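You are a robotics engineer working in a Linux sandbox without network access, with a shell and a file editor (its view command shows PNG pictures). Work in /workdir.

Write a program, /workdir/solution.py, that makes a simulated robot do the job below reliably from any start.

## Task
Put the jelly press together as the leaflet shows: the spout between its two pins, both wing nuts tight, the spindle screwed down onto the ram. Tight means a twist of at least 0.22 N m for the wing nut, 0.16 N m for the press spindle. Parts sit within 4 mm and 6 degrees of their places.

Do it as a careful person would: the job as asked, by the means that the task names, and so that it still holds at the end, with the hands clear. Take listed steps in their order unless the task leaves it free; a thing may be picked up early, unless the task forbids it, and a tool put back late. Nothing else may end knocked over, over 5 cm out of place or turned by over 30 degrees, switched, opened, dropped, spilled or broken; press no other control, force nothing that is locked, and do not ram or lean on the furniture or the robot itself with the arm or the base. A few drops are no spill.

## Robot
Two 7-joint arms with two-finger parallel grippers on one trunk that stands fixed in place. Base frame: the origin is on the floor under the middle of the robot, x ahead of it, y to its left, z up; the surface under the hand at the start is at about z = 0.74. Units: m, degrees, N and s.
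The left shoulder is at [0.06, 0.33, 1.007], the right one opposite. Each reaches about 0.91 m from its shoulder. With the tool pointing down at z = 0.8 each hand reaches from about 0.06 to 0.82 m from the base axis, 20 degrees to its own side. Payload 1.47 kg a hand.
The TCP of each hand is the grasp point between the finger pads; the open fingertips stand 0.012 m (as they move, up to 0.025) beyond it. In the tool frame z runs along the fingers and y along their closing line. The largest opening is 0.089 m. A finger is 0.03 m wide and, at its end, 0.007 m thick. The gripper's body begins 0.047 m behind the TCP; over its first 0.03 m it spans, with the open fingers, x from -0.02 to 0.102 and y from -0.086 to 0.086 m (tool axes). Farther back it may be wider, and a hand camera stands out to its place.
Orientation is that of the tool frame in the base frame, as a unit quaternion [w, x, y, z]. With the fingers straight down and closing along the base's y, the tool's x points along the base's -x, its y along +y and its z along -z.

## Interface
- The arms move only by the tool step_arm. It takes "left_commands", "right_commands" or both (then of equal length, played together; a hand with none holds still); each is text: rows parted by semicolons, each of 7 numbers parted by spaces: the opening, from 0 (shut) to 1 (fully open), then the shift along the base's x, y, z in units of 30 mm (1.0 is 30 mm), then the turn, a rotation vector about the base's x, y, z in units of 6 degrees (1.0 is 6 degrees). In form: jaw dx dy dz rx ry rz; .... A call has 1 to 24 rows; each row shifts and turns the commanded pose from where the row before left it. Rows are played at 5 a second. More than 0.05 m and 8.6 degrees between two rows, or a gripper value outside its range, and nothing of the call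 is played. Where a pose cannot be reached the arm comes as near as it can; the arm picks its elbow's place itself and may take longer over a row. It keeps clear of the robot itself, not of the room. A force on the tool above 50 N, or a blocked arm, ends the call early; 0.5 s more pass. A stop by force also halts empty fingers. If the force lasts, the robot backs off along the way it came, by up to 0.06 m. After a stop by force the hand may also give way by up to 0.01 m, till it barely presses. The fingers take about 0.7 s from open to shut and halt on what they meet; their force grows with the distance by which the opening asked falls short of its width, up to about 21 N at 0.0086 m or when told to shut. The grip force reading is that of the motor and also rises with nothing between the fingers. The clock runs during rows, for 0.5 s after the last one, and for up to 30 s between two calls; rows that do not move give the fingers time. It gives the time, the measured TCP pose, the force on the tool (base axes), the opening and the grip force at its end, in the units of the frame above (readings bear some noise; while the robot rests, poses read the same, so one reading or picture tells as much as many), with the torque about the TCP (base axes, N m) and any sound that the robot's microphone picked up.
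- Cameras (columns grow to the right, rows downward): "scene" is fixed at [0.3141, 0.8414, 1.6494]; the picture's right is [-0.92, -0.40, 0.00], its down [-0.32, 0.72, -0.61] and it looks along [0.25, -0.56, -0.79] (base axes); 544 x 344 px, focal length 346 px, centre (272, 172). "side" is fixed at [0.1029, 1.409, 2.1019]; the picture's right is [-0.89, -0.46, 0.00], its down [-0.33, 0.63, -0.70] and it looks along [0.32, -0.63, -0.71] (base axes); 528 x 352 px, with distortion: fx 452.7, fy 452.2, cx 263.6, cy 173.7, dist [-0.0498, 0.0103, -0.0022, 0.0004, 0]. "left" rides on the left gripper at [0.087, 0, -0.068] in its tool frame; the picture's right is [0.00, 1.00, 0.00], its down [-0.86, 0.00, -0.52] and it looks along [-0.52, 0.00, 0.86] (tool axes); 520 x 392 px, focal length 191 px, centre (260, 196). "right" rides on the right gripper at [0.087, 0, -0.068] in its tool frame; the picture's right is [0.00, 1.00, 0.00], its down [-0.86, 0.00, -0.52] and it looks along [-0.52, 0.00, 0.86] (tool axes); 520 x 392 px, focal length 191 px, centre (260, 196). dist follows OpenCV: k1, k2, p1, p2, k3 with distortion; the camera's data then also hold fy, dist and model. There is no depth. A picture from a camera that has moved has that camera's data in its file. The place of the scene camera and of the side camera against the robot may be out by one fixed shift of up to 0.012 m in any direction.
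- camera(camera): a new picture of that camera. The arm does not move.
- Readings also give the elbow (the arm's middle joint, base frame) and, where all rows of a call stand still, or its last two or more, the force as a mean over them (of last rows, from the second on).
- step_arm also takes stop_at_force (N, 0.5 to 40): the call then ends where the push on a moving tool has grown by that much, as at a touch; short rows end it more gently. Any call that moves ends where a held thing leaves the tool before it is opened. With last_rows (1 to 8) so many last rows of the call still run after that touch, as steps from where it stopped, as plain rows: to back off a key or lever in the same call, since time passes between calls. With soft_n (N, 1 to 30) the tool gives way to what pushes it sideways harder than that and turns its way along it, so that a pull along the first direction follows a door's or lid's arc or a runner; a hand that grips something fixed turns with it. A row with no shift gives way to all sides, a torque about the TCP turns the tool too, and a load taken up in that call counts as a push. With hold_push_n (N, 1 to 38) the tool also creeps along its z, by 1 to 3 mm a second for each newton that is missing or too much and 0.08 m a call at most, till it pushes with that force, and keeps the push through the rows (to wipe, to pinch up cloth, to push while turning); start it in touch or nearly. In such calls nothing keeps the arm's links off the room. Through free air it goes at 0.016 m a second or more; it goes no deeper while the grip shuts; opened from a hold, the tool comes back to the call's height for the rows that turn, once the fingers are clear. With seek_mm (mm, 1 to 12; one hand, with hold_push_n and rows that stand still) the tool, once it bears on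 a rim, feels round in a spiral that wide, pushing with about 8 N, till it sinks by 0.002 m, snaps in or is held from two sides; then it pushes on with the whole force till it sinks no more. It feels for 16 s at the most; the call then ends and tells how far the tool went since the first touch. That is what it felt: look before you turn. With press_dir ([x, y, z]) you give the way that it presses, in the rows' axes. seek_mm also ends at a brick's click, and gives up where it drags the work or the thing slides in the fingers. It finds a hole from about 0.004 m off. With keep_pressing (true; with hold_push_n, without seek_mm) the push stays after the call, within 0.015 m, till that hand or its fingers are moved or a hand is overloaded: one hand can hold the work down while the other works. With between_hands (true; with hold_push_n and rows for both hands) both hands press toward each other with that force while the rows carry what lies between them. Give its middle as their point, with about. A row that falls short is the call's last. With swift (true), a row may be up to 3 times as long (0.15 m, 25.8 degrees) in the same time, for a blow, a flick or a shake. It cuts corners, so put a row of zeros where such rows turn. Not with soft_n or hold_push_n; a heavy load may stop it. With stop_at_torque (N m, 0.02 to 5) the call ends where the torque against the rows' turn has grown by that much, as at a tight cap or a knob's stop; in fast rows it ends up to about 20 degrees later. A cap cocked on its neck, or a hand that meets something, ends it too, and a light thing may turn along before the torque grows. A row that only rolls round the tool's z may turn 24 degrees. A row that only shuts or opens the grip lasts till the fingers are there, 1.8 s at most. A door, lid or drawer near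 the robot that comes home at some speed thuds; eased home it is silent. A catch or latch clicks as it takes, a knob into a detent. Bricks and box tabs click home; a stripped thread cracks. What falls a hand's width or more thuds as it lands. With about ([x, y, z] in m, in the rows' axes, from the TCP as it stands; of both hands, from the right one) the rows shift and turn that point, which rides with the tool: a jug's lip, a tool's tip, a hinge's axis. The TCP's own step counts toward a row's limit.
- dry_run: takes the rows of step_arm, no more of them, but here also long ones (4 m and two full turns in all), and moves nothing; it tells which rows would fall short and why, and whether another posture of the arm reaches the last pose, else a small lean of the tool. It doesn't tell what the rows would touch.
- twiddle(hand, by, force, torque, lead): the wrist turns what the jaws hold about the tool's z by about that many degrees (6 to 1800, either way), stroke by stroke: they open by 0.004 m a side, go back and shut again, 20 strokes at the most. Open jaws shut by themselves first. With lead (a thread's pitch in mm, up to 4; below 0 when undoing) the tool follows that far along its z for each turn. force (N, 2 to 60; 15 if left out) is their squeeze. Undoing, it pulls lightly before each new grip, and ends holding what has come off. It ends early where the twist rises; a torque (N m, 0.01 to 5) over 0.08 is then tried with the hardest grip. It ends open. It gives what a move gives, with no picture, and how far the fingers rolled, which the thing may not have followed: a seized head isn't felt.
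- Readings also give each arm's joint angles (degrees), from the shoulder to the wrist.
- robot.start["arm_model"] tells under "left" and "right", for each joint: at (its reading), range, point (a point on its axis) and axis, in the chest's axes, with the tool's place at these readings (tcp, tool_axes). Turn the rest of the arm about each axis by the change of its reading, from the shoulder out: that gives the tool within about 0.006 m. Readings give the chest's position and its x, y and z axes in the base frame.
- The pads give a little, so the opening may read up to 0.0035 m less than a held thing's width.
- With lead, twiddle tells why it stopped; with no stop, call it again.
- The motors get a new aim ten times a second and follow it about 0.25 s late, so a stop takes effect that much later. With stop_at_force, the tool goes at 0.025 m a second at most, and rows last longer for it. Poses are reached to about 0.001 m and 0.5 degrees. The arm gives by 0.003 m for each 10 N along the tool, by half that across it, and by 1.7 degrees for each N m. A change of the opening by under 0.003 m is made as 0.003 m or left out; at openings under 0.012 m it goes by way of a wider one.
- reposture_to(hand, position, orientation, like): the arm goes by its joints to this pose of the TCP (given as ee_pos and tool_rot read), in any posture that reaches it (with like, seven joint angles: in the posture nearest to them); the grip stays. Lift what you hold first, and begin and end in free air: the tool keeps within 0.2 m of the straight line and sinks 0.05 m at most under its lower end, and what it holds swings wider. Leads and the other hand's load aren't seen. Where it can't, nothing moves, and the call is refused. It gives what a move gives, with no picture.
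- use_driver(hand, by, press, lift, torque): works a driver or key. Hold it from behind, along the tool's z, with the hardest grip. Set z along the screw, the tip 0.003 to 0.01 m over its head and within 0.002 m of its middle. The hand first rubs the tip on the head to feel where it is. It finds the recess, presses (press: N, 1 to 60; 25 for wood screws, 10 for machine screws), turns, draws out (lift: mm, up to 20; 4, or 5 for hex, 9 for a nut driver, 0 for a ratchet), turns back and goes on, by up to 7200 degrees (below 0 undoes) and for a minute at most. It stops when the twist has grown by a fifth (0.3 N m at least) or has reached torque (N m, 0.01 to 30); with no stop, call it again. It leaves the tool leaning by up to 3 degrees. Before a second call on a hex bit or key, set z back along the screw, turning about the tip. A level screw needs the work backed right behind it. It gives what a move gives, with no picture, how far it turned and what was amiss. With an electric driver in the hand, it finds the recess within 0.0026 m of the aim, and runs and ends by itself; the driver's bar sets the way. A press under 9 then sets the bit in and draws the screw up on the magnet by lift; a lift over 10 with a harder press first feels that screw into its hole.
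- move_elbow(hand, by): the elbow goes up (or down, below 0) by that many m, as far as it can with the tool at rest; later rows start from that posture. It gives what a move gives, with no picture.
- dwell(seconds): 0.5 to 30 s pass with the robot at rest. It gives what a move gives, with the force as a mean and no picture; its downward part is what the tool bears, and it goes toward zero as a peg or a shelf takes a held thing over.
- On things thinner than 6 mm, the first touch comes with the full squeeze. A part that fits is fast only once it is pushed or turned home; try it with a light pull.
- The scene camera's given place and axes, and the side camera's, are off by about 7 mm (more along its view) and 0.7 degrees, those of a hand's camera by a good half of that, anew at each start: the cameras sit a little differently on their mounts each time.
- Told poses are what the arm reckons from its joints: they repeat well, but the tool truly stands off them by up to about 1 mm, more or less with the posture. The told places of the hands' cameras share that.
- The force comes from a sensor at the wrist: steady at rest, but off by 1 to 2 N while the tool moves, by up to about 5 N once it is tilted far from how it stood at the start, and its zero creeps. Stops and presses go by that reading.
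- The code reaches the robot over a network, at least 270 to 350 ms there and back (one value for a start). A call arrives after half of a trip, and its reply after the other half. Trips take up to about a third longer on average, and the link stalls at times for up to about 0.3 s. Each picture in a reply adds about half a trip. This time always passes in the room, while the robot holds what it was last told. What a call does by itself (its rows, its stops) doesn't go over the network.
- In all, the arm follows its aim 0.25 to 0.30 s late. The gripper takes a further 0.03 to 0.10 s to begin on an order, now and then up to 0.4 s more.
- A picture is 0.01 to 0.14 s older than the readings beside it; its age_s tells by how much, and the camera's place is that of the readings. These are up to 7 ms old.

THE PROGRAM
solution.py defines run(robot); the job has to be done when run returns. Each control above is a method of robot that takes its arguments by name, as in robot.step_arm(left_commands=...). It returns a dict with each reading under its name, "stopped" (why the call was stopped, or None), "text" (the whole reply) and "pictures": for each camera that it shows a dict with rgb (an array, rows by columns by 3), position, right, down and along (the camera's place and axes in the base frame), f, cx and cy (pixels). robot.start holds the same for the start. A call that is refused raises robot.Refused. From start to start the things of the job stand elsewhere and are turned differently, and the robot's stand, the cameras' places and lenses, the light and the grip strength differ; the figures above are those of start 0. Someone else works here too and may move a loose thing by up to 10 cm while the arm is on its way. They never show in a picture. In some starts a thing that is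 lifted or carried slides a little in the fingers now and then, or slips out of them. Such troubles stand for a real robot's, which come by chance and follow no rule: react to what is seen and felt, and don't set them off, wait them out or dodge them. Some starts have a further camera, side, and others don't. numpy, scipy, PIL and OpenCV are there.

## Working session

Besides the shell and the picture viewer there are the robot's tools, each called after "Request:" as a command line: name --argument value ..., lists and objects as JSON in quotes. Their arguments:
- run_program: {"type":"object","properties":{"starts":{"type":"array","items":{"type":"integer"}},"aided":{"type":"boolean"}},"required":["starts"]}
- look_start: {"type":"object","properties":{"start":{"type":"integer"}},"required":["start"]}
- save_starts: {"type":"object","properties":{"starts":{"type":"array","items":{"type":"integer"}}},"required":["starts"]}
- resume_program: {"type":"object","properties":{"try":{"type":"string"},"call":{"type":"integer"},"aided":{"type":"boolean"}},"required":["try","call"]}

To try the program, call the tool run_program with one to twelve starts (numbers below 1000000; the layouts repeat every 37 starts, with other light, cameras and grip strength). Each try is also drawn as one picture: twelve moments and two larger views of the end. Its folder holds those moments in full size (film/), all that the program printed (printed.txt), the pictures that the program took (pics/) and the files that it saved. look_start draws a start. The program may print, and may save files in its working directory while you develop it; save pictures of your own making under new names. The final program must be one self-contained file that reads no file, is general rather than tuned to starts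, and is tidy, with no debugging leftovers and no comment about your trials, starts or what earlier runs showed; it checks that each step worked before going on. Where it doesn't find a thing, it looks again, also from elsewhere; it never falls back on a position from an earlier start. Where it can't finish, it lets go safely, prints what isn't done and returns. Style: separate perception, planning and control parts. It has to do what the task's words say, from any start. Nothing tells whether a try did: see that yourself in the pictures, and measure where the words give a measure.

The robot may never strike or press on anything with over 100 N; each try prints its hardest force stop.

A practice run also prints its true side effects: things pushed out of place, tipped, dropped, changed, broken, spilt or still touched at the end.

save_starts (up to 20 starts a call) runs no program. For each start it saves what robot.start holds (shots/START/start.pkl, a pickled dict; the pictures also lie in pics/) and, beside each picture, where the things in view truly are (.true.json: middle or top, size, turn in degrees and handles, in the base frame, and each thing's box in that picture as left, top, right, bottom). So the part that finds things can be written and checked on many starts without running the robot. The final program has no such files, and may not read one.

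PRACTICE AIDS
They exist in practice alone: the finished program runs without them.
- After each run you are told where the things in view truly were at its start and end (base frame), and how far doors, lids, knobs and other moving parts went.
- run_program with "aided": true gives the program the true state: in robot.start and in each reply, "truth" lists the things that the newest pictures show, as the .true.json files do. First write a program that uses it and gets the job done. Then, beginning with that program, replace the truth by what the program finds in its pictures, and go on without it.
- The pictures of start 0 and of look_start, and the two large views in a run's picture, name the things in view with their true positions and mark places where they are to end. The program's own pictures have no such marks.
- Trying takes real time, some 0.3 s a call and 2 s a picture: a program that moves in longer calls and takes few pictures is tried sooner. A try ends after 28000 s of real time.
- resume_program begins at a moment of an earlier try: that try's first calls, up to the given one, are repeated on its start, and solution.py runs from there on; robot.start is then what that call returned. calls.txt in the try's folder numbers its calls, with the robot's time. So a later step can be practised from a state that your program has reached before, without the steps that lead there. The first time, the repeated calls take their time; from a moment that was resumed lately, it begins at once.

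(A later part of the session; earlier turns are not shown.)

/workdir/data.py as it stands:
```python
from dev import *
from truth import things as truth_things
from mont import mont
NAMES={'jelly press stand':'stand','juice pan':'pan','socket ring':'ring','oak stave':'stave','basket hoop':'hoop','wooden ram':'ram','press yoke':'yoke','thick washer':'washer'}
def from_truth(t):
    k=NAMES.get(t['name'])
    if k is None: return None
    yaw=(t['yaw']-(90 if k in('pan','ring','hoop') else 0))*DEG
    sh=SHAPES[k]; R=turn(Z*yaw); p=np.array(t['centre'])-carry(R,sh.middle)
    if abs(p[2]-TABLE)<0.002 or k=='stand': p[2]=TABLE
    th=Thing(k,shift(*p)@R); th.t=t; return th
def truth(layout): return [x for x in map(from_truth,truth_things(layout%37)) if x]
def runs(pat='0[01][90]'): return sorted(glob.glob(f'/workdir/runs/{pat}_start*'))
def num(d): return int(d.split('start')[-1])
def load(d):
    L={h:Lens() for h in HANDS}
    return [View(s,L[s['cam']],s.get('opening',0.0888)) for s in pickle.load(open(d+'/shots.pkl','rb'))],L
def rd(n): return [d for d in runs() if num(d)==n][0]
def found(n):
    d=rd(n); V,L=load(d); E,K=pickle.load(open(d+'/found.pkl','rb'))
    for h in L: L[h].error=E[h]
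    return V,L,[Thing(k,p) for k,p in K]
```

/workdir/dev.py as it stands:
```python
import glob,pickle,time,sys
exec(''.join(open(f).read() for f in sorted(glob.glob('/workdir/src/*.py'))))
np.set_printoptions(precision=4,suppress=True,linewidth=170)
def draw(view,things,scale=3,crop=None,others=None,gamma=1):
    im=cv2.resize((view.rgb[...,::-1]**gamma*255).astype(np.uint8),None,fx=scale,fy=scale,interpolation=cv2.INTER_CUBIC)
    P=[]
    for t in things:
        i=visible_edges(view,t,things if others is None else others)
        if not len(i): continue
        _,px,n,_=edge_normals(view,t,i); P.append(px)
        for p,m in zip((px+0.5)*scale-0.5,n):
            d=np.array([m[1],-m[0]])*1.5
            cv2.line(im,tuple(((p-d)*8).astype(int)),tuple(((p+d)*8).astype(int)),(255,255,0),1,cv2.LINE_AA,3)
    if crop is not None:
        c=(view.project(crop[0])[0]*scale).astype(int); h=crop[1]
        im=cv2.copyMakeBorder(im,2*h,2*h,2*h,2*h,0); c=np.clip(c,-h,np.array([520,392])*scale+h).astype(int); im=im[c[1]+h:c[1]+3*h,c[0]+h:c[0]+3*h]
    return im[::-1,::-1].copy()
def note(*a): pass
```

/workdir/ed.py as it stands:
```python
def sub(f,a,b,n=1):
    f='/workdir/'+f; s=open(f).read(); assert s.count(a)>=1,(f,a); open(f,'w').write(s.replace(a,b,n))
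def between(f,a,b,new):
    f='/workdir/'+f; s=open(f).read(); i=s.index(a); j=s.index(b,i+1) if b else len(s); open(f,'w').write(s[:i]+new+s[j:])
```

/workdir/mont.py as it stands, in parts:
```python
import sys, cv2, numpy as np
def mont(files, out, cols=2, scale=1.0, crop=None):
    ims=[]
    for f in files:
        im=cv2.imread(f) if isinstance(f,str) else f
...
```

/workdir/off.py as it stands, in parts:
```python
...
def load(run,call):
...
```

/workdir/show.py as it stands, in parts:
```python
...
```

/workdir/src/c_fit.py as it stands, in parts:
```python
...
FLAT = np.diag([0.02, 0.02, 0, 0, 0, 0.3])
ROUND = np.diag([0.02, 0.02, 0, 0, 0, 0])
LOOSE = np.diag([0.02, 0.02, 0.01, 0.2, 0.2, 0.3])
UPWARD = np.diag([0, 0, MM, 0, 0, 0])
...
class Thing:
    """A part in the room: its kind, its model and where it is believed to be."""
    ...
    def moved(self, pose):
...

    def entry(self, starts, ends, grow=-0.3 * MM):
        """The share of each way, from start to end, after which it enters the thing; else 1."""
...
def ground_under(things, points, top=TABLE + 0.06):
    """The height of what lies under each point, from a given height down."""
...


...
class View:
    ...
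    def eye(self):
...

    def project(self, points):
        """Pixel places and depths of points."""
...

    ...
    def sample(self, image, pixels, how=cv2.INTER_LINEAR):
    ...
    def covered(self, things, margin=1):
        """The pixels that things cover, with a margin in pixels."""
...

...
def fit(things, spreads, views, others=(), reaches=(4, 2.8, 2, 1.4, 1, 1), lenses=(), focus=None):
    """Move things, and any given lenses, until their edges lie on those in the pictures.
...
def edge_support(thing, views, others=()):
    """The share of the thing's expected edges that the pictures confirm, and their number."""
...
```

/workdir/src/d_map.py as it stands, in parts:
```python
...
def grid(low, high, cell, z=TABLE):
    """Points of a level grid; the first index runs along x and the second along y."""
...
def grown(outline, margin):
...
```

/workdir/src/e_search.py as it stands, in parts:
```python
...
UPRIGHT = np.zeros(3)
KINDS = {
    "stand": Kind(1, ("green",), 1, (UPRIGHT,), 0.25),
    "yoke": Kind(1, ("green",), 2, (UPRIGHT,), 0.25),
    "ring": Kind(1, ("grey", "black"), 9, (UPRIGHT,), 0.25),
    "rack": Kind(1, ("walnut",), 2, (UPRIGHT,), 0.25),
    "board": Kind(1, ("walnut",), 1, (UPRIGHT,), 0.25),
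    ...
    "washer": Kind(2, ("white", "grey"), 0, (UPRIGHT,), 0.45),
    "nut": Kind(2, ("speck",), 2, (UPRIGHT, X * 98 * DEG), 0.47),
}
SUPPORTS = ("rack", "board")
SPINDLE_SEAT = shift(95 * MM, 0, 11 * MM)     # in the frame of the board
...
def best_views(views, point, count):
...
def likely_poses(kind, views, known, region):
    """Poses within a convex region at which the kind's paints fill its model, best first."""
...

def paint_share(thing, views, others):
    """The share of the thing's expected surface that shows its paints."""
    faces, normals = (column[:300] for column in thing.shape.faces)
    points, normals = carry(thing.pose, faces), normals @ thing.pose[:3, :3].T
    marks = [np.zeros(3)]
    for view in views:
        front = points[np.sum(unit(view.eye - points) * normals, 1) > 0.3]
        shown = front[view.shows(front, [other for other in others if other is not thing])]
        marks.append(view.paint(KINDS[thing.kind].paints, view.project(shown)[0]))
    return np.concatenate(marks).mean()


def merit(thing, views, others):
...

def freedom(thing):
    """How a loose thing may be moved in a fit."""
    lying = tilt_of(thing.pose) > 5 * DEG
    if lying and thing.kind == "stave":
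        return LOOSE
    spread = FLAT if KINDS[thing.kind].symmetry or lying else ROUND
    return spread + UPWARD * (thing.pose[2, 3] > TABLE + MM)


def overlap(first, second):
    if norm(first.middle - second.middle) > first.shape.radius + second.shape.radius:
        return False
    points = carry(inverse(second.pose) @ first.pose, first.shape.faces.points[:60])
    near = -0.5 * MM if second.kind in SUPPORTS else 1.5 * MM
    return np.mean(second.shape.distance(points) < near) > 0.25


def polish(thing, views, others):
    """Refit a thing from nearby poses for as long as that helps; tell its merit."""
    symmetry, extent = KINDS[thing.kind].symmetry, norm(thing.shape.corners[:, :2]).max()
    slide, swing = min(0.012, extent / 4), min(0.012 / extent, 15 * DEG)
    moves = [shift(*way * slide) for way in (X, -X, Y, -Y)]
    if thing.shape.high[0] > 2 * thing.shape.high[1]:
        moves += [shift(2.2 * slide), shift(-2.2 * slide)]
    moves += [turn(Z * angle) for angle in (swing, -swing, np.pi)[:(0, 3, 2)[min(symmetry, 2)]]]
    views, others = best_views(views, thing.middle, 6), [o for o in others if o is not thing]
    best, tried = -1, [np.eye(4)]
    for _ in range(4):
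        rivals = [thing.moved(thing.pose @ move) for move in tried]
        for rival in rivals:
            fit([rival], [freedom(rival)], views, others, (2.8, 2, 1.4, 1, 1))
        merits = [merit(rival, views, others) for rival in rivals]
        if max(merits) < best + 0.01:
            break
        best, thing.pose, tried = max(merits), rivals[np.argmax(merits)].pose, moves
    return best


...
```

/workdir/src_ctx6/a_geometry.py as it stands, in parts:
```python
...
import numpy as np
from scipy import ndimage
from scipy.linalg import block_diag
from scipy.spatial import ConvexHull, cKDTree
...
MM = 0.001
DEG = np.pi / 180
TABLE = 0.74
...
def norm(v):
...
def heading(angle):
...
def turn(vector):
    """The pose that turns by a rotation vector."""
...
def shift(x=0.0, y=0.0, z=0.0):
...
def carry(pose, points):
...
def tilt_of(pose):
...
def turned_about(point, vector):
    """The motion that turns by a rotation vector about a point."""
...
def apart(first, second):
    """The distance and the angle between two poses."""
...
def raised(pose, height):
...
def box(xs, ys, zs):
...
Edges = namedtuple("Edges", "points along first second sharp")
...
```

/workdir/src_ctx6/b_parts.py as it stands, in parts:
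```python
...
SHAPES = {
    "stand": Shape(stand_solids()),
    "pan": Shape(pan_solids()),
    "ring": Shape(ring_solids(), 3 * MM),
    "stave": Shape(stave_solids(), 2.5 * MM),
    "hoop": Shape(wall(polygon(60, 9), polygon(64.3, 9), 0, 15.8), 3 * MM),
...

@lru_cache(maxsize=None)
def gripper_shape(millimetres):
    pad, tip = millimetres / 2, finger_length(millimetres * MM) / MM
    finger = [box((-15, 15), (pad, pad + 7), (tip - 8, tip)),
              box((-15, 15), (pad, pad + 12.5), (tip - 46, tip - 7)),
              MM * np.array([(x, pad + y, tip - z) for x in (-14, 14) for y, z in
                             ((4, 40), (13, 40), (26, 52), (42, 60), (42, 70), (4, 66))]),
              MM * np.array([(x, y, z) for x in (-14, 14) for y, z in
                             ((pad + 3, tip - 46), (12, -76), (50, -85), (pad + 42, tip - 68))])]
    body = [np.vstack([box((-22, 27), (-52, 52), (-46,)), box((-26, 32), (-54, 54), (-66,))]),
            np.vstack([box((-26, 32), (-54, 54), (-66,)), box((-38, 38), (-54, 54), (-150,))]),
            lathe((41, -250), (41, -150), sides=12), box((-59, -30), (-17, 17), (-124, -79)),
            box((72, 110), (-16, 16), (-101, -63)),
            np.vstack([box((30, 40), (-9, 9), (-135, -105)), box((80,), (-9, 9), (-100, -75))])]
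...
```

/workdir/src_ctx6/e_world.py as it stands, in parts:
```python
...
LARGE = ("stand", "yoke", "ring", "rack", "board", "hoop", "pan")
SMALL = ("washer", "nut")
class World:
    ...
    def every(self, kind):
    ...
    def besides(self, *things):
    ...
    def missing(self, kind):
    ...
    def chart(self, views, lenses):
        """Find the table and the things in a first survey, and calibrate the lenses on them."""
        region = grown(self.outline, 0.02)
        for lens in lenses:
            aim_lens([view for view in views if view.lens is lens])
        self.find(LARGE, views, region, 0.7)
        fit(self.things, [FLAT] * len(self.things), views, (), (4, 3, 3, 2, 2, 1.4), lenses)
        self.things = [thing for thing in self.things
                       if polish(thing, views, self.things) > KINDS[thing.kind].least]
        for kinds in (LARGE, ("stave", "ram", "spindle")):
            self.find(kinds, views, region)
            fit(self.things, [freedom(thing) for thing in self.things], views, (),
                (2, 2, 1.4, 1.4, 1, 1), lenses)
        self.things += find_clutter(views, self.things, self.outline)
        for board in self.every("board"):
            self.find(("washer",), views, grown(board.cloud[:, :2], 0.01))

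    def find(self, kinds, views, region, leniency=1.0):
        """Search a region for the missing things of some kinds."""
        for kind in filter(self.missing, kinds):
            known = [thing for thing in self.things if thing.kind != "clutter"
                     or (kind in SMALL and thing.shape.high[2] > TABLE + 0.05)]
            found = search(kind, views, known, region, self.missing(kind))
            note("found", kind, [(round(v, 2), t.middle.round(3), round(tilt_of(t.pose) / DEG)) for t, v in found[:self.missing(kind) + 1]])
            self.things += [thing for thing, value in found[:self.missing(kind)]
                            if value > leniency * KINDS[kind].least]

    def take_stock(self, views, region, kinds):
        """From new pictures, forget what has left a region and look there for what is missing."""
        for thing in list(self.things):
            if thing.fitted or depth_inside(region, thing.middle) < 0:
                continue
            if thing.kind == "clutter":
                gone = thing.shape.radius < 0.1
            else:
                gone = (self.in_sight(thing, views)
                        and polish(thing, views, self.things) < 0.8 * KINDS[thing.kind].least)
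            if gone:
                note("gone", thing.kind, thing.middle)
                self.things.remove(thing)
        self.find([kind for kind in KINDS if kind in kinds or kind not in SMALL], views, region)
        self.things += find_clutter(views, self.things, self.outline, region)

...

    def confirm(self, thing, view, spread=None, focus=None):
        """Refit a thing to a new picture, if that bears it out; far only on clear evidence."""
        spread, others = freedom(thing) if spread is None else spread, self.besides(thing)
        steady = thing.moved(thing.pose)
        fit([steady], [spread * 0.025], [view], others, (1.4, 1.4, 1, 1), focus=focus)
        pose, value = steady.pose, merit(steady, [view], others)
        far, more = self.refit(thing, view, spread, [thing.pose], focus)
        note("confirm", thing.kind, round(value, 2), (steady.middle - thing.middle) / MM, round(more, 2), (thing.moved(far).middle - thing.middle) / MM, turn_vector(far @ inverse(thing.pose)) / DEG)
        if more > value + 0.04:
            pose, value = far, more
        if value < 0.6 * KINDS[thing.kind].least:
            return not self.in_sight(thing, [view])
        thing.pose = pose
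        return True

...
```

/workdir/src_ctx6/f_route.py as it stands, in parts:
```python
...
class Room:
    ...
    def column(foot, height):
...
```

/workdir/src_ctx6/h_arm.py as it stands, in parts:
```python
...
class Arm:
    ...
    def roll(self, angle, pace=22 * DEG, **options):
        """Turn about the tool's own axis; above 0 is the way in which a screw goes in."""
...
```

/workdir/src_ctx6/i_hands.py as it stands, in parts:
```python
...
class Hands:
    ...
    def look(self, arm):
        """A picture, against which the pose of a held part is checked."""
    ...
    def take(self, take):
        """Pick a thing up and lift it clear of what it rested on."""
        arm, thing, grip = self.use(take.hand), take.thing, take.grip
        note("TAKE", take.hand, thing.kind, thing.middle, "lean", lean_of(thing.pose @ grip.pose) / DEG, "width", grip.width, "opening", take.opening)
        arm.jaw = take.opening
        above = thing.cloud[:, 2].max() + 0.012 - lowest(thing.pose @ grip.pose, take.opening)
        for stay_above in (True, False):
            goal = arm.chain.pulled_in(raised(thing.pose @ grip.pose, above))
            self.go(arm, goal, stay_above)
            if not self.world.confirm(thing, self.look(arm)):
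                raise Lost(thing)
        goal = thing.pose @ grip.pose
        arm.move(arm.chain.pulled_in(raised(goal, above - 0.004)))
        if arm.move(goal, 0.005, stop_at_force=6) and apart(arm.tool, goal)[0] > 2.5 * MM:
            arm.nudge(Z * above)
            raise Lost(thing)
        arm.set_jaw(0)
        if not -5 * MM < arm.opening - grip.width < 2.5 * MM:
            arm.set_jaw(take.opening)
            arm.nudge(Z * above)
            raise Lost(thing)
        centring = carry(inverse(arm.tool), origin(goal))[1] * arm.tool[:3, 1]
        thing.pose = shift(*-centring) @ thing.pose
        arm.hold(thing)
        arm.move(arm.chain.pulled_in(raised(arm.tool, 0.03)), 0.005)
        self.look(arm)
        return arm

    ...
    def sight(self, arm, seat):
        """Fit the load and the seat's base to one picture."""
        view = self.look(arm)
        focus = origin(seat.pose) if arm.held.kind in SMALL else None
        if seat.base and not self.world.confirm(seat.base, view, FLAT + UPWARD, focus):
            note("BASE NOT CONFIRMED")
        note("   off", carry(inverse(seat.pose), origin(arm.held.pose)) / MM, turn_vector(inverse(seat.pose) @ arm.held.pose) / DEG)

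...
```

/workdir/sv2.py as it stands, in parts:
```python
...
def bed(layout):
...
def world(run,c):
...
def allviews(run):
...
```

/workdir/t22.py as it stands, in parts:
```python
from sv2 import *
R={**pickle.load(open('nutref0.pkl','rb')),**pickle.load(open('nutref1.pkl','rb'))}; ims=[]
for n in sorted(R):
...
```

View /workdir/v/a.png

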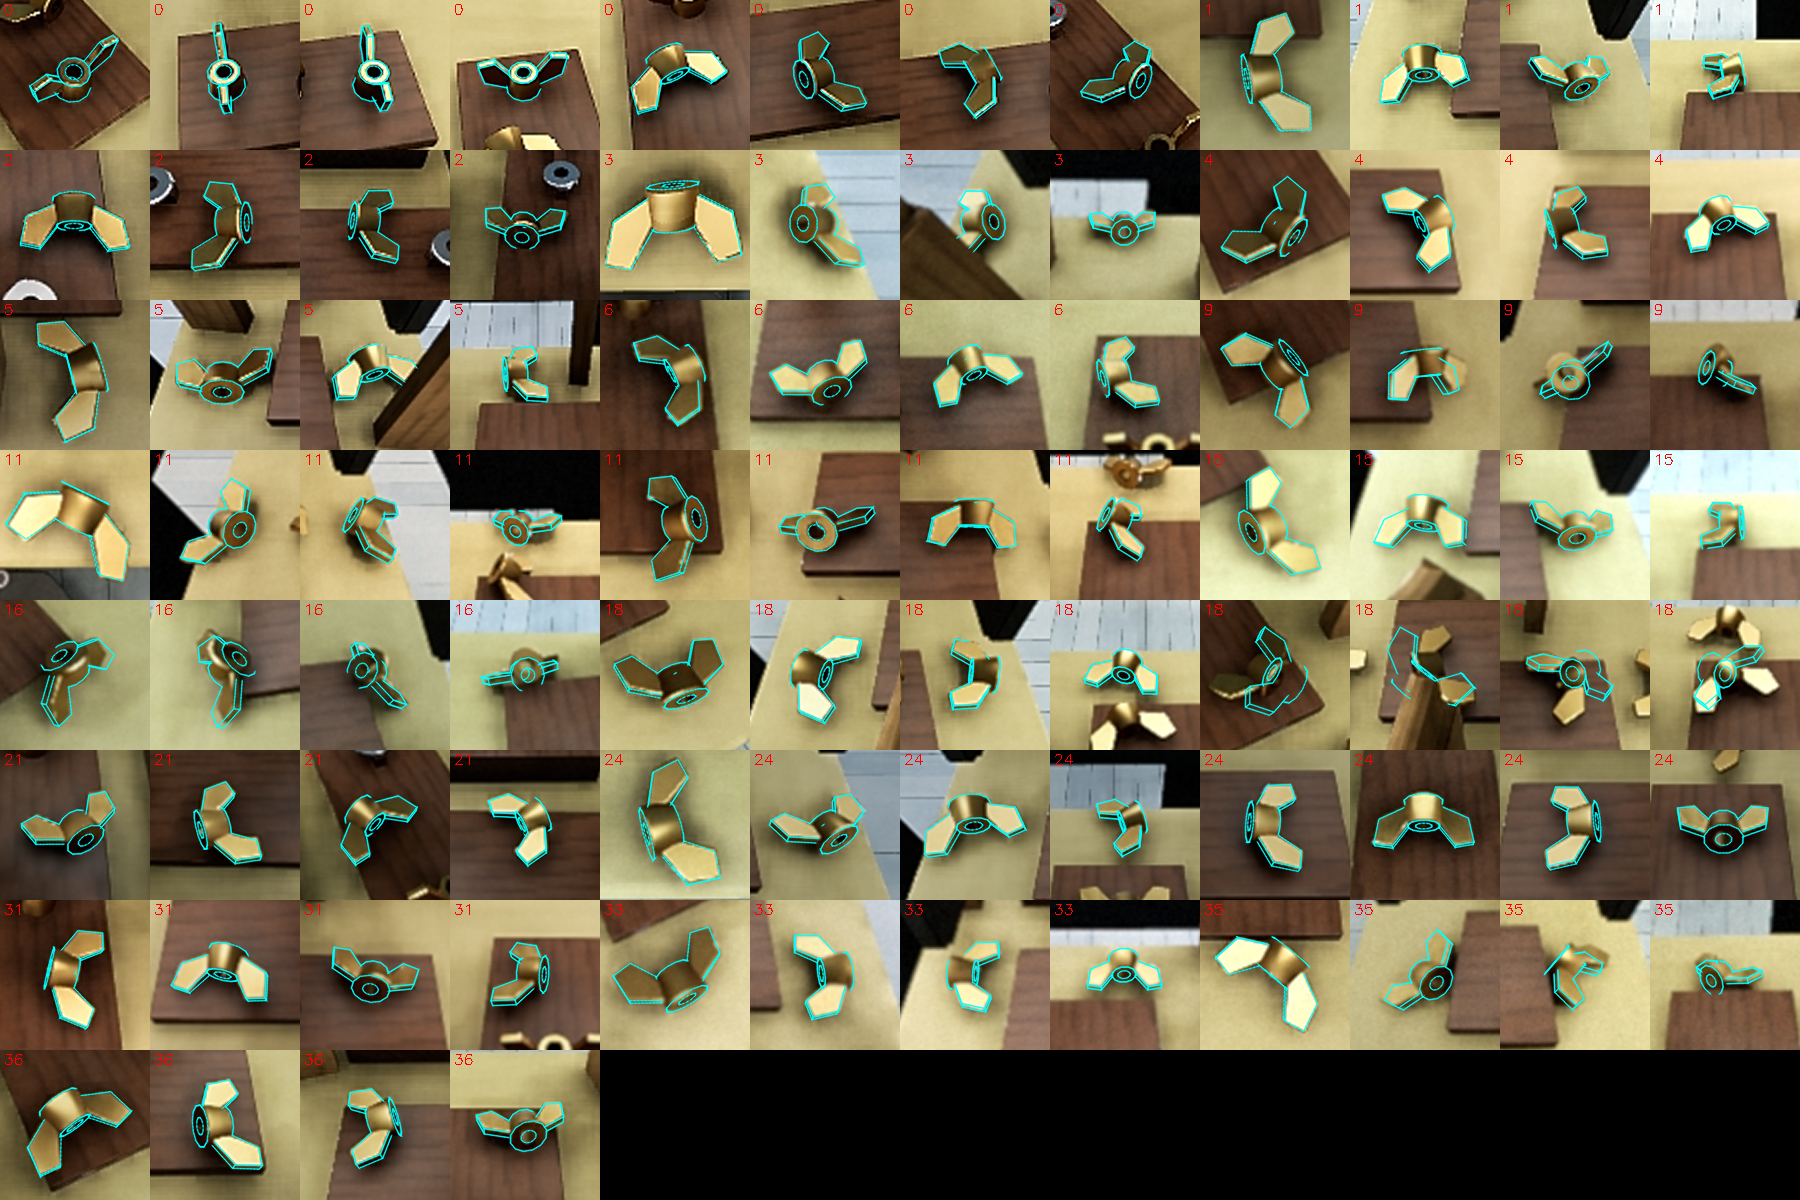

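```bash
cd /workdir && python - <<'EOF'
from ed import *
sub('src/a_geometry.py','from scipy import ndimage\n','from scipy import ndimage, sparse\n')
sub('src/e_search.py','def paint_share(','''def all_turns(symmetry, step=15 * DEG):
    """Rotations that cover every way in which a thing with some symmetry may be turned."""
    turns, period = [], 2 * np.pi / (symmetry or np.inf)
    for tilt in np.arange(0, np.pi + step / 2, step):
        bearings = max(1, round(2 * np.pi * np.sin(tilt) / step))
        rolls = max(1, round(period / step))
        turns += [turn(heading(2 * np.pi * i / bearings) * tilt) @ turn(Z * period * k / rolls)
                  for i in range(bearings) for k in range(rolls)]
    return np.array(turns)


def edge_maps(view, pixels, size, hidden, bins):
    """For some directions, how strong an edge runs across each near some pixels of a size."""
    smooth = cv2.GaussianBlur(view.rgb, (0, 0), max(0.6, 0.25 * size))
    light = (0.15 + smooth.mean(-1, keepdims=True)) * 4 / max(1, 0.4 * size)
    dx, dy = (cv2.Sobel(smooth, cv2.CV_32F, k, 1 - k) / light for k in (1, 0))
    angles = np.arange(bins, dtype=np.float32) * np.float32(np.pi / bins)
    across = np.array([norm(np.cos(angle) * dx + np.sin(angle) * dy) for angle in angles])
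    strength = np.maximum(across - np.roll(across, bins // 2, 0), 0) ** 2
    strength = np.where(hidden, np.float32(0.15), strength / (strength + np.float32(0.06)))
    return np.array([view.sample(cv2.GaussianBlur(each, (0, 0), 0.6 * size), pixels)
                     for each in strength])


def tumbled_poses(kind, views, known, centre, count, half=16, reach=8, bins=8):
    """Poses near a centre, turned any way, at which the model's edges best meet the pictures'."""
    shape, turns = SHAPES[kind], all_turns(KINDS[kind].symmetry)
    cell, side = shape.radius / (half - 2), 2 * half + 1
    some = np.linspace(0, len(shape.edges.points) - 1, 400).astype(int)
    edges = Edges(*(column[some] for column in shape.edges))
    points, along, first, second = (
        (vectors @ turns[:, :3, :3].transpose(0, 2, 1)).astype(np.float32)
        for vectors in (edges.points - shape.middle, *edges[1:4]))
    offsets = box(*[range(-reach, reach + 1)] * 3) / MM
    offsets = cell * offsets[norm(offsets) < reach]
    scores = np.zeros((len(turns), len(offsets)), np.float32)
    for view in views:
        middle, slopes = view.project(centre)[0], view.slopes(centre[None])[0]
        size = cell * np.linalg.norm(slopes, 2)
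        facing = [np.sum(n * (view.eye - centre - points), -1) > 0 for n in (first, second)]
        shown = np.nonzero((facing[0] != facing[1]) | (facing[0] & edges.sharp))
        spots = (view.project(centre + points[shown])[0] - middle) / size
        spots = np.clip(spots.round().astype(int) + half, 0, side - 1)
        way = along[shown] @ slopes.T
        way = np.round(np.arctan2(way[:, 0], -way[:, 1]) * bins / np.pi).astype(int) % bins
        templates = sparse.csr_matrix(
            (1 / np.bincount(shown[0])[shown[0]], (shown[0], (way * side + spots[:, 0]) * side + spots[:, 1])),
            (len(turns), bins * side ** 2), np.float32)
        span = (-half - reach, -half - reach), (half + reach + 1, half + reach + 1)
        before = [thing for thing in known if thing.kind not in SUPPORTS
                  and norm(thing.middle - view.eye) < norm(centre - view.eye) - shape.radius]
        maps = edge_maps(view, middle + size * grid(*span, 1)[..., :2], size,
                         view.covered(before) | view.hand, bins)
        windows = np.lib.stride_tricks.sliding_window_view(maps, (2 * reach + 1,) * 2, (1, 2))
        shifts = np.round(offsets @ slopes.T / size).astype(int) + reach
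        scores += (templates @ windows.reshape(bins * side ** 2, -1))[:, shifts @ (2 * reach + 1, 1)]
    poses = []
    for i in np.argsort(-scores.max(1))[:20 * count]:
        pose = shift(*centre + offsets[scores[i].argmax()]) @ turns[i] @ shift(*-shape.middle)
        if len(poses) < count and all(apart(pose, other)[1] > 20 * DEG for other in poses):
            poses.append(pose)
    return poses


def paint_share(''')
EOF
cat > t23.py <<'EOF'
from sv2 import *
R={**pickle.load(open('nutref0.pkl','rb')),**pickle.load(open('nutref1.pkl','rb'))}
rng=np.random.default_rng(0); out={}
for n in sorted(R)[int(sys.argv[1])::2]:
    W,far,near,L=allviews(bed(n)); K=[t for t in W.things if t.kind!='clutter']; out[n]=[]
    for p in R[n]:
        ref=Thing('nut',p); c=ref.middle+np.r_[rng.normal(0,0.004,2),0]; V=best_views(near,c,4); t0=time.time()
        P=tumbled_poses('nut',V,K,c,8); t1=time.time(); res=[]
        for q in P:
            t=Thing('nut',q); fit([t],[LOOSE*0.5],V,K,(2.8,2.8,2,2,1.4,1.4,1,1)); res.append((edge_support(t,V,K)[0],t))
        v,t=max(res,key=lambda p:p[0]); out[n].append(t.pose); cl=t.cloud
        print(n,'ref %.2f'%edge_support(ref,V,K)[0],np.round([r[0] for r in res],2),'tilt %.0f x %.0f low %.1f'%(tilt_of(t.pose)/DEG,np.arcsin(t.pose[2,0])/DEG,(cl[:,2]-ground_under(K,cl)).min()*1e3),'%.1fs %.1fs'%(t1-t0,time.time()-t1),flush=True)
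pickle.dump(out,open('nutnew%s.pkl'%sys.argv[1],'wb'))
EOF
export OMP_NUM_THREADS=1; (python t23.py 0 > a.log & python t23.py 1 > b.log; wait); sort -n a.log b.log
```

```text
0 ref 0.70 [0.69 0.67 0.54 0.63 0.66 0.52 0.5  0.54] tilt 97 x 0 low 0.9 1.0s 0.4s
0 ref 0.76 [0.76 0.61 0.67 0.63 0.56 0.55 0.52 0.56] tilt 1 x 0 low 0.8 1.2s 0.5s
1 ref 0.74 [0.74 0.49 0.56 0.48 0.5  0.48 0.64 0.44] tilt 95 x 12 low -0.0 1.0s 0.4s
2 ref 0.63 [0.6  0.54 0.5  0.52 0.53 0.5  0.52 0.45] tilt 94 x -1 low -0.6 1.0s 0.4s
3 ref 0.54 [0.51 0.44 0.37 0.35 0.37 0.32 0.39 0.38] tilt 102 x 9 low -1.7 0.9s 0.4s
4 ref 0.62 [0.63 0.53 0.49 0.55 0.46 0.44 0.48 0.42] tilt 104 x 1 low 0.3 1.0s 0.4s
5 ref 0.73 [0.72 0.57 0.69 0.52 0.55 0.49 0.53 0.43] tilt 101 x -0 low 0.4 0.8s 0.4s
6 ref 0.61 [0.6  0.54 0.54 0.49 0.51 0.47 0.49 0.38] tilt 101 x 0 low -1.6 1.1s 0.4s
9 ref 0.44 [0.6  0.58 0.55 0.36 0.45 0.38 0.39 0.35] tilt 134 x 14 low 0.0 0.9s 0.4s
11 ref 0.69 [0.68 0.5  0.45 0.43 0.38 0.5  0.32 0.46] tilt 100 x 10 low -0.5 1.1s 0.4s
11 ref 0.71 [0.7  0.48 0.7  0.54 0.48 0.42 0.46 0.45] tilt 125 x 8 low -0.5 1.0s 0.4s
15 ref 0.55 [0.55 0.37 0.32 0.36 0.35 0.5  0.49 0.27] tilt 96 x 9 low -1.5 0.9s 0.4s
16 ref 0.38 [0.66 0.56 0.48 0.45 0.39 0.6  0.32 0.4 ] tilt 140 x 1 low -2.0 1.1s 0.4s
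18 ref 0.36 [0.57 0.38 0.43 0.36 0.38 0.35 0.36 0.29] tilt 111 x 3 low 1.7 0.9s 0.4s
18 ref 0.65 [0.65 0.55 0.62 0.62 0.56 0.45 0.45 0.47] tilt 101 x -1 low 0.9 0.9s 0.4s
21 ref 0.69 [0.68 0.57 0.68 0.67 0.49 0.44 0.48 0.36] tilt 101 x -1 low -0.4 1.0s 0.4s
24 ref 0.68 [0.67 0.49 0.66 0.58 0.42 0.51 0.36 0.45] tilt 99 x -0 low -0.0 0.9s 0.4s
24 ref 0.68 [0.67 0.56 0.46 0.47 0.45 0.42 0.42 0.44] tilt 98 x -1 low 0.5 0.9s 0.4s
31 ref 0.61 [0.61 0.61 0.59 0.56 0.54 0.45 0.46 0.41] tilt 97 x -8 low 1.0 1.0s 0.4s
33 ref 0.55 [0.55 0.48 0.45 0.32 0.38 0.39 0.36 0.4 ] tilt 97 x -0 low -0.8 0.9s 0.4s
35 ref 0.54 [0.51 0.44 0.43 0.34 0.37 0.34 0.33 0.33] tilt 100 x 9 low 1.4 1.1s 0.4s
36 ref 0.72 [0.72 0.54 0.64 0.48 0.49 0.44 0.37 0.48] tilt 100 x -0 low 0.3 0.8s 0.4s
```

```bash
cd /workdir && cat > t24.py <<'EOF'
from sv2 import *
from data import NAMES, truth_things, from_truth
ims=[]
for n in (21,22,36):
    run=bed(n); W,far,near,L=allviews(run)
    os.system("grep 'found stave' runs/%s/log.txt | sed 's/np.float64//g; s/  */ /g' | python3 -c \"import sys,re; print([re.findall(r'\\(\\((0\\.\\d+)\\)',l) for l in sys.stdin])\""%run)
    for t in truth_things(n):
        if t['name']=='oak stave' and min(norm(x.middle[:2]-t['centre'][:2]) for x in W.every('stave'))>0.01:
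            th=from_truth(t); V=best_views(far,th.middle,6); K=[x for x in W.things if x.kind!='clutter']
            fit([th],[freedom(th)],V,K); print(n,t['centre'],t['yaw'],'merit',merit(th,V,K),edge_support(th,V,K),paint_share(th,V,K),[o.kind for o in K if overlap(th,o)])
            for v in V: ims.append(draw(v,[th],2.5,(th.middle,130),K))
mont(ims,'v/a.png',6,1)
EOF
python t24.py
```

```text
[['0.63', '0.6', '0.6', '0.59', '0.54', '0.53', '0.52', '0.46', '0.31', '0.16']]
[['0.65', '0.64', '0.62', '0.62', '0.61', '0.6', '0.59', '0.56', '0.18', '0.16']]
[['0.68', '0.66', '0.65', '0.63', '0.62', '0.61', '0.59', '0.55', '0.28', '0.18']]
21 [0.385, -0.146, 0.795] -90.0 merit 0.47725068157649486 (np.float64(0.6216847718237175), 940) 0.5893220022141216 []
22 [0.392, 0.046, 0.787] 77.0 merit 0.5365382176886956 (np.float64(0.7031020887422946), 984) 0.5823238105572476 []
36 [0.39, -0.181, 0.787] 56.0 merit 0.5065695194489697 (np.float64(0.6939844645846116), 1055) 0.5328176613392975 []
```

View /workdir/v/a.png

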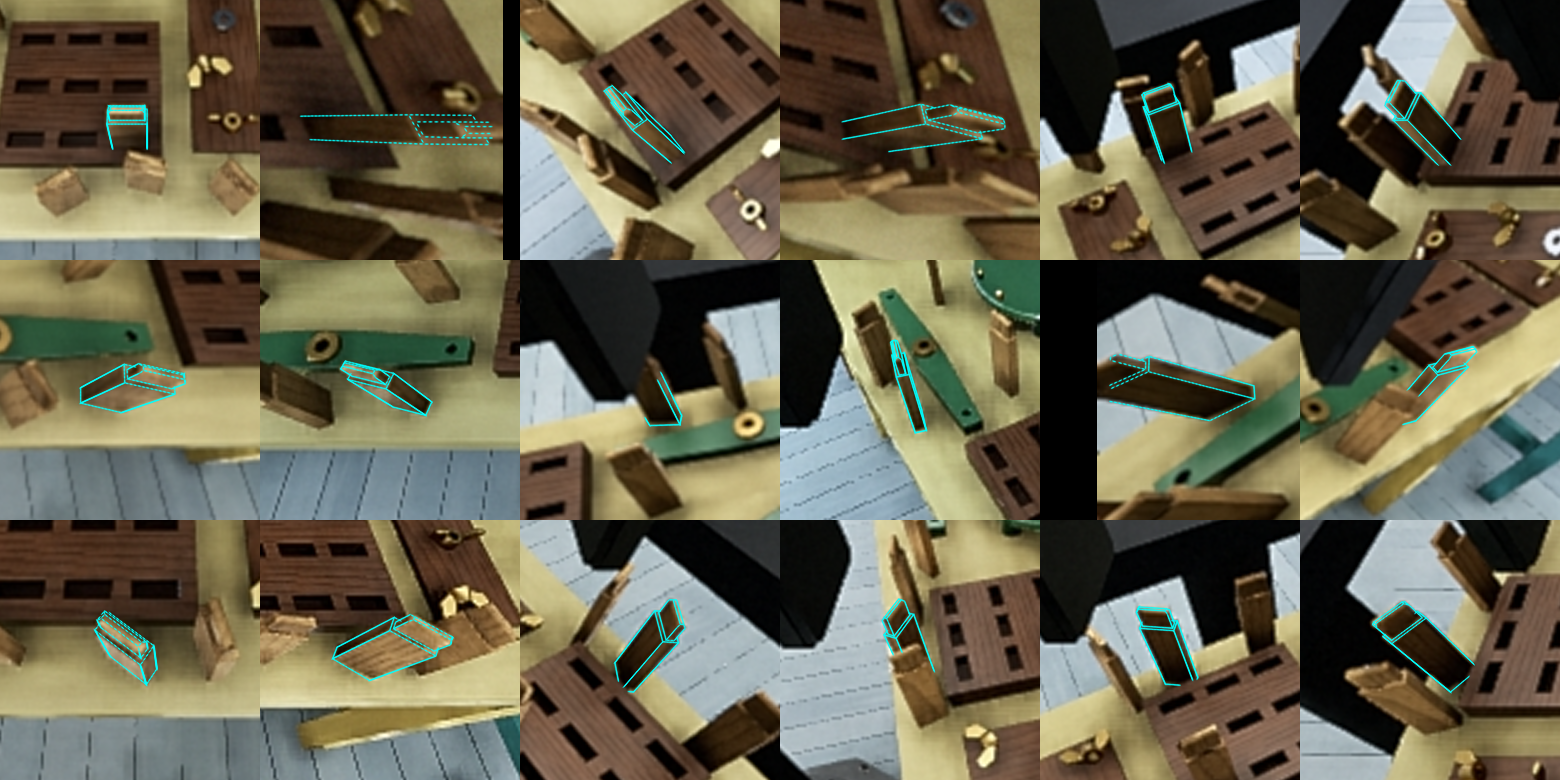

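```bash
cd /workdir && python - <<'EOF'
from ed import *
between('src/e_search.py','def all_turns(','def edge_maps','''@lru_cache(maxsize=None)
def all_turns(kind, step=15 * DEG):
    """Rotations that cover every way in which a part may have come to lie."""
    turns, period = [], 2 * np.pi / (KINDS[kind].symmetry or np.inf)
    most_tilt = np.pi if norm(KINDS[kind].rests[-1]) else np.pi / 2
    for tilt in np.arange(0, most_tilt + step / 2, step):
        bearings, rolls = (max(1, round(arc / step)) for arc in (2 * np.pi * np.sin(tilt), period))
        turns += [turn(heading(2 * np.pi * i / bearings) * tilt) @ turn(Z * period * k / rolls)
                  for i in range(bearings) for k in range(rolls)]
    return np.array(turns)


''')
sub('src/e_search.py','all_turns(KINDS[kind].symmetry)','all_turns(kind)')
between('src/e_search.py','def freedom(','def overlap','''def lying(thing):
    return tilt_of(thing.pose) > 5 * DEG


def freedom(thing):
    """How a loose thing may be moved in a fit to pictures from several sides."""
    if lying(thing):
        return LOOSE
    return (FLAT if KINDS[thing.kind].symmetry else ROUND) + UPWARD * (thing.pose[2, 3] > TABLE + MM)


def hovering(thing, others):
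    """How far a thing is believed to be over what lies under it."""
    cloud = thing.cloud[::max(1, len(thing.shape.cloud) // 600)]
    near = [other for other in others if other is not thing and other.kind != "clutter"
            and norm(other.middle - thing.middle) < other.shape.radius + thing.shape.radius + 0.2]
    starts, ends = cloud + 4 * MM * Z, cloud * (1, 1, 0) + (TABLE - 0.01) * Z
    shares = np.min([np.ones(len(cloud))] + [other.entry(starts, ends) for other in near], 0)
    gaps = np.minimum(shares * (starts - ends)[:, 2] - 4 * MM, cloud[:, 2] - TABLE)
    return gaps[shares > 0].min(initial=1)


def settle(thing, others):
    """Bring a tumbled thing into a rest that it is close to, and down on what is under it."""
    for vector in KINDS[thing.kind].rests:
        ups = [carry(turn(Z * 2 * np.pi * k / max(KINDS[thing.kind].symmetry, 1)), turn(vector)[2, :3])
               for k in range(KINDS[thing.kind].symmetry or 1)]
        up = max(np.array(ups) @ thing.pose[:3, :3].T, key=lambda way: way[2])
        if up[2] > np.cos(min(2.5 * MM / thing.shape.radius, 6 * DEG)):
            thing.pose = turned_about(thing.middle, np.cross(up, Z)) @ thing.pose
    gap = hovering(thing, others)
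    if abs(gap) < 3.5 * MM:
        thing.pose = raised(thing.pose, -gap)


''')
between('src/e_search.py','def polish(',None,'''def best_fit(rivals, views, others, spread=None, reaches=(4, 2.8, 2, 1.4, 1, 1)):
    """Of some rival beliefs, each fitted to the pictures, the one with most merit; and that."""
    for rival in rivals:
        fit([rival], [freedom(rival) if spread is None else spread], views, others, reaches)
    return max(((rival, merit(rival, views, others)) for rival in rivals), key=lambda pair: pair[1])


def polish(thing, views, others):
    """Refit a thing from nearby poses for as long as that helps; tell its merit."""
    symmetry, extent = KINDS[thing.kind].symmetry, norm(thing.shape.corners[:, :2]).max()
    slide, swing = min(0.012, extent / 4), min(0.012 / extent, 15 * DEG)
    moves = [shift(*way * slide) for way in (X, -X, Y, -Y)]
    if thing.shape.high[0] > 2 * thing.shape.high[1]:
        moves += [shift(2.2 * slide), shift(-2.2 * slide)]
    moves += [turn(Z * angle) for angle in (swing, -swing, np.pi)[:(0, 3, 2)[min(symmetry, 2)]]]
    views, others = best_views(views, thing.middle, 6), [o for o in others if o is not thing]
    best, tried = -1, [np.eye(4)]
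    for _ in range(1 if lying(thing) else 4):
        rival, value = best_fit([thing.moved(thing.pose @ move) for move in tried], views, others,
                                reaches=(2.8, 2, 1.4, 1, 1))
        if value < best + 0.01:
            break
        best, thing.pose, tried = value, rival.pose, moves
    return best


def identify(rivals, views, others, may_tumble):
    """What best explains the pictures round some rival beliefs, and its merit."""
    kind, least = rivals[0].kind, KINDS[rivals[0].kind].least
    views = best_views(views, rivals[0].middle, 6)
    best, value = best_fit(rivals, views, others)
    if 0.5 * least < value < 0.55:
        value = polish(best, views, others)
    if may_tumble and views and (lying(best) or value < least + 0.15):
        centre = best.middle if value > least else rivals[0].middle
        tumbled = [Thing(kind, pose) for pose in tumbled_poses(kind, views[:4], others, centre, 3)]
        other, more = best_fit(tumbled, views, others, LOOSE / 2, (2.8, 2.8, 2, 2, 1.4, 1.4, 1, 1))
        if more > value + 0.02 and abs(hovering(other, others)) < 6 * MM:
            best, value = other, more
    if lying(best) or 0 < tilt_of(best.pose):
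        settle(best, others)
    return best, value


def search(kind, views, known, region, wanted, hints=(), may_tumble=True):
    """The likeliest further things of a kind, each fitted to the pictures, with their merits."""
    shape, least, found = SHAPES[kind], KINDS[kind].least, []
    poses = [*hints] + [board.pose @ SPINDLE_SEAT @ turn(Z * k * 30 * DEG) for board in known
                        for k in (0, 1) if (board.kind, kind) == ("board", "spindle")]
    poses += likely_poses(kind, views, known, region)
    distinct = (9 if KINDS[kind].symmetry == 9 else 25) * DEG
    for _ in range(wanted + len(hints) + (10 if shape.radius < 0.03 else 6)):
        if not poses or sum(value > least + 0.1 for _, value in found) >= wanted:
            break
        middle = carry(poses[0], shape.middle)
        near = [norm(carry(pose, shape.middle) - middle) < 0.02 for pose in poses]
        rivals = []
        for pose in itertools.compress(poses, near):
            if len(rivals) < 5 and all(apart(pose, other.pose)[1] > distinct for other in rivals):
                rivals.append(Thing(kind, pose))
        others = known + [thing for thing, value in found if value > least]
        best, value = identify(rivals, views, others, may_tumble)
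        poses = [pose for pose, gone in zip(poses, near)
                 if not gone and not (value > least and overlap(Thing(kind, pose), best))]
        twins = [pair for pair in found if pair[1] < value and overlap(best, pair[0])]
        if not any(overlap(best, other) for other in others if other not in dict(twins)):
            found = [pair for pair in found if pair not in twins] + [(best, value)]
    return sorted(found, key=lambda pair: -pair[1])
''')
sub('src/e_search.py','''    if lying(best) or 0 < tilt_of(best.pose):''','''    if tilt_of(best.pose) > 0.1 * DEG:''')
sub('src/e_search.py','(UPRIGHT, X * 98 * DEG), 0.47)','(UPRIGHT, X * 98 * DEG), 0.4)')
between('src/e_world.py','    def find(self','    def take_stock','''    def find(self, kinds, views, region, hints=(), leniency=1.0):
        """Search a region for the missing things of some kinds, for as long as more are found."""
        for kind in kinds:
            while self.missing(kind):
                known = [thing for thing in self.things if thing.kind != "clutter"
                         or (kind in SMALL and thing.shape.high[2] > TABLE + 0.05)]
                poses = [hint.pose for hint in hints if hint.kind == kind]
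                found = search(kind, views, known, region, self.missing(kind), poses,
                               kind not in LARGE or bool(poses))
                note("found", kind, [(round(v, 2), t.middle.round(3), round(tilt_of(t.pose) / DEG)) for t, v in found[:self.missing(kind) + 1]])
                found = [thing for thing, value in found if value > leniency * KINDS[kind].least]
                if not found:
                    break
                self.things += found[:self.missing(kind)]

''')
sub('src/e_world.py','self.find(LARGE, views, region, 0.7)','self.find(LARGE, views, region, leniency=0.7)')
sub('src/e_world.py','def take_stock(self, views, region, kinds):','def take_stock(self, views, region, kinds, hints=()):')
sub('src/e_world.py','self.find([kind for kind in KINDS if kind in kinds or kind not in SMALL], views, region)','self.find([kind for kind in KINDS if kind in kinds or kind not in SMALL],\n                  views, region, hints)')
sub('src/e_world.py','''    def confirm(self, thing, view, spread=None, focus=None):''','''    def confirm(self, thing, view, spread=FLAT + UPWARD, focus=None):''')
sub('src/e_world.py','''        spread, others = freedom(thing) if spread is None else spread, self.besides(thing)
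''','''        others = self.besides(thing)
''')
sub('src/i_hands.py','self.world.confirm(thing, self.look(arm)):','self.world.confirm(thing, self.look(arm), FLAT if lying(thing) else freedom(thing)):')
sub('src/i_hands.py','view, FLAT + UPWARD, focus)','view, focus=focus)')
EOF
cat > t25.py <<'EOF'
from sv2 import *
import dev
for n in (list(map(int,sys.argv[2:])) or range(37))[int(sys.argv[1])::2]:
    W,far,near,L=allviews(bed(n)); b=W.every('board')[0]; log=[]; dev.note=lambda *a: log.append(a)
    W.things=[t for t in W.things if t.kind!='nut']; t0=time.time()
    W.find(('stave',),far,grown(W.outline,0.02)); t1=time.time()
    W.find(('nut',),near,grown(carry(b.pose,(-0.09,0,0))[:2],0.14))
    print(n,[(a[1][0],[(float(x[0]),x[2]) for x in a[2]]) for a in log],'%.0f %.0fs'%(t1-t0,time.time()-t1),flush=True)
    pickle.dump([(t.kind,t.pose,t.shape.solids if t.kind=='clutter' else None) for t in W.things],open('/tmp/w%d.pkl'%n,'wb'))
EOF
export OMP_NUM_THREADS=1; (python t25.py 0 > a.log 2>&1 & python t25.py 1 > b.log 2>&1; wait); sort -n a.log b.log
```

```text
0 [('n', [(0.71, 0), (0.56, 98), (0.31, 0)])] 0 13s
1 [('n', [(0.73, 0), (0.64, 96)])] 0 2s
2 [('n', [(0.67, 0), (0.5, 98), (0.5, 89)])] 0 9s
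3 [('n', [(0.56, 0), (0.46, 98), (0.38, 98)])] 0 13s
4 [('n', [(0.67, 0), (0.53, 104), (0.38, 107)])] 0 5s
5 [('n', [(0.69, 0), (0.59, 98)])] 0 2s
6 [('n', [(0.6, 0), (0.52, 91)])] 0 6s
7 [('n', [(0.75, 0), (0.71, 0)])] 0 1s
8 [('n', [(0.76, 0), (0.72, 0)])] 0 1s
9 [('n', [(0.6, 0), (0.52, 133), (0.25, 0)])] 0 9s
10 [('n', [(0.63, 0), (0.62, 0), (0.25, 107)])] 0 2s
11 [('n', [(0.61, 125), (0.6, 100), (0.34, 77)])] 0 8s
12 [('n', [(0.71, 0), (0.58, 0)])] 0 1s
13 [('n', [(0.75, 0), (0.72, 0)])] 0 1s
14 [('n', [(0.58, 0), (0.53, 0), (0.4, 98)])] 0 8s
15 [('n', [(0.59, 0), (0.46, 96), (0.28, 98)])] 0 13s
16 [('n', [(0.66, 0), (0.59, 139)])] 0 2s
17 [('n', [(0.61, 0), (0.6, 0)])] 0 1s
18 [('n', [(0.6, 98), (0.59, 98)])] 0 3s
19 [('n', [(0.65, 0), (0.59, 0)])] 0 1s
20 [('n', [(0.75, 0), (0.6, 0)])] 0 2s
21 [('s', [(0.49, 0)]), ('n', [(0.7, 0), (0.62, 98), (0.44, 98)])] 3 7s
22 [('s', [(0.54, 0)]), ('n', [(0.73, 0), (0.71, 0)])] 2 1s
23 [('n', [(0.59, 0), (0.58, 0)])] 0 2s
24 [('n', [(0.64, 98), (0.57, 98), (0.38, 54)])] 0 7s
25 [('n', [(0.64, 0), (0.61, 0), (0.15, 91)])] 0 2s
26 [('n', [(0.71, 0), (0.64, 0)])] 0 1s
27 [('n', [(0.76, 0), (0.73, 0)])] 0 1s
28 [('n', [(0.66, 0), (0.64, 0), (0.41, 90)])] 0 2s
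29 [('n', [(0.75, 0), (0.73, 0)])] 0 2s
30 [('n', [(0.69, 0), (0.66, 0)])] 0 1s
31 [('n', [(0.65, 0), (0.55, 97), (0.22, 0)])] 0 4s
32 [('n', [(0.74, 0), (0.65, 0)])] 0 1s
33 [('n', [(0.61, 0), (0.49, 98), (0.33, 41)])] 0 12s
34 [('n', [(0.66, 0), (0.65, 0)])] 0 1s
35 [('n', [(0.51, 0), (0.41, 99), (0.4, 98)])] 0 15s
36 [('s', [(0.51, 0)]), ('n', [(0.69, 0), (0.67, 98)])] 3 7s
```

```bash
cd /workdir && cat > t26.py <<'EOF'
from sv2 import *
ims=[]; data=[]
for n in (2,3,4,14,21,24,28,35,15,33):
    W,far,near,L=allviews(bed(n)); b=W.every('board')[0]
    K=[Thing(k,p) for k,p,s in pickle.load(open('/tmp/w%d.pkl'%n,'rb')) if k not in('nut','clutter')]
    F=search('nut',near,K,grown(carry(b.pose,(-0.09,0,0))[:2],0.14),3)
    data.append((n,[(t.pose,v) for t,v in F]))
    for t,val in F[1:3]:
        for v in best_views(near,t.middle,3):
            im=draw(v,[t],2,(t.middle,75),K); cv2.putText(im,'%d %.2f'%(n,val),(3,14),0,0.5,(0,0,255),1); ims.append(im)
        while len(ims)%3: ims.append(ims[-1]*0)
pickle.dump(data,open('t26.pkl','wb'))
mont(ims,'v/a.png',12,1)
EOF
python t26.py
```

```text
(no output)
```

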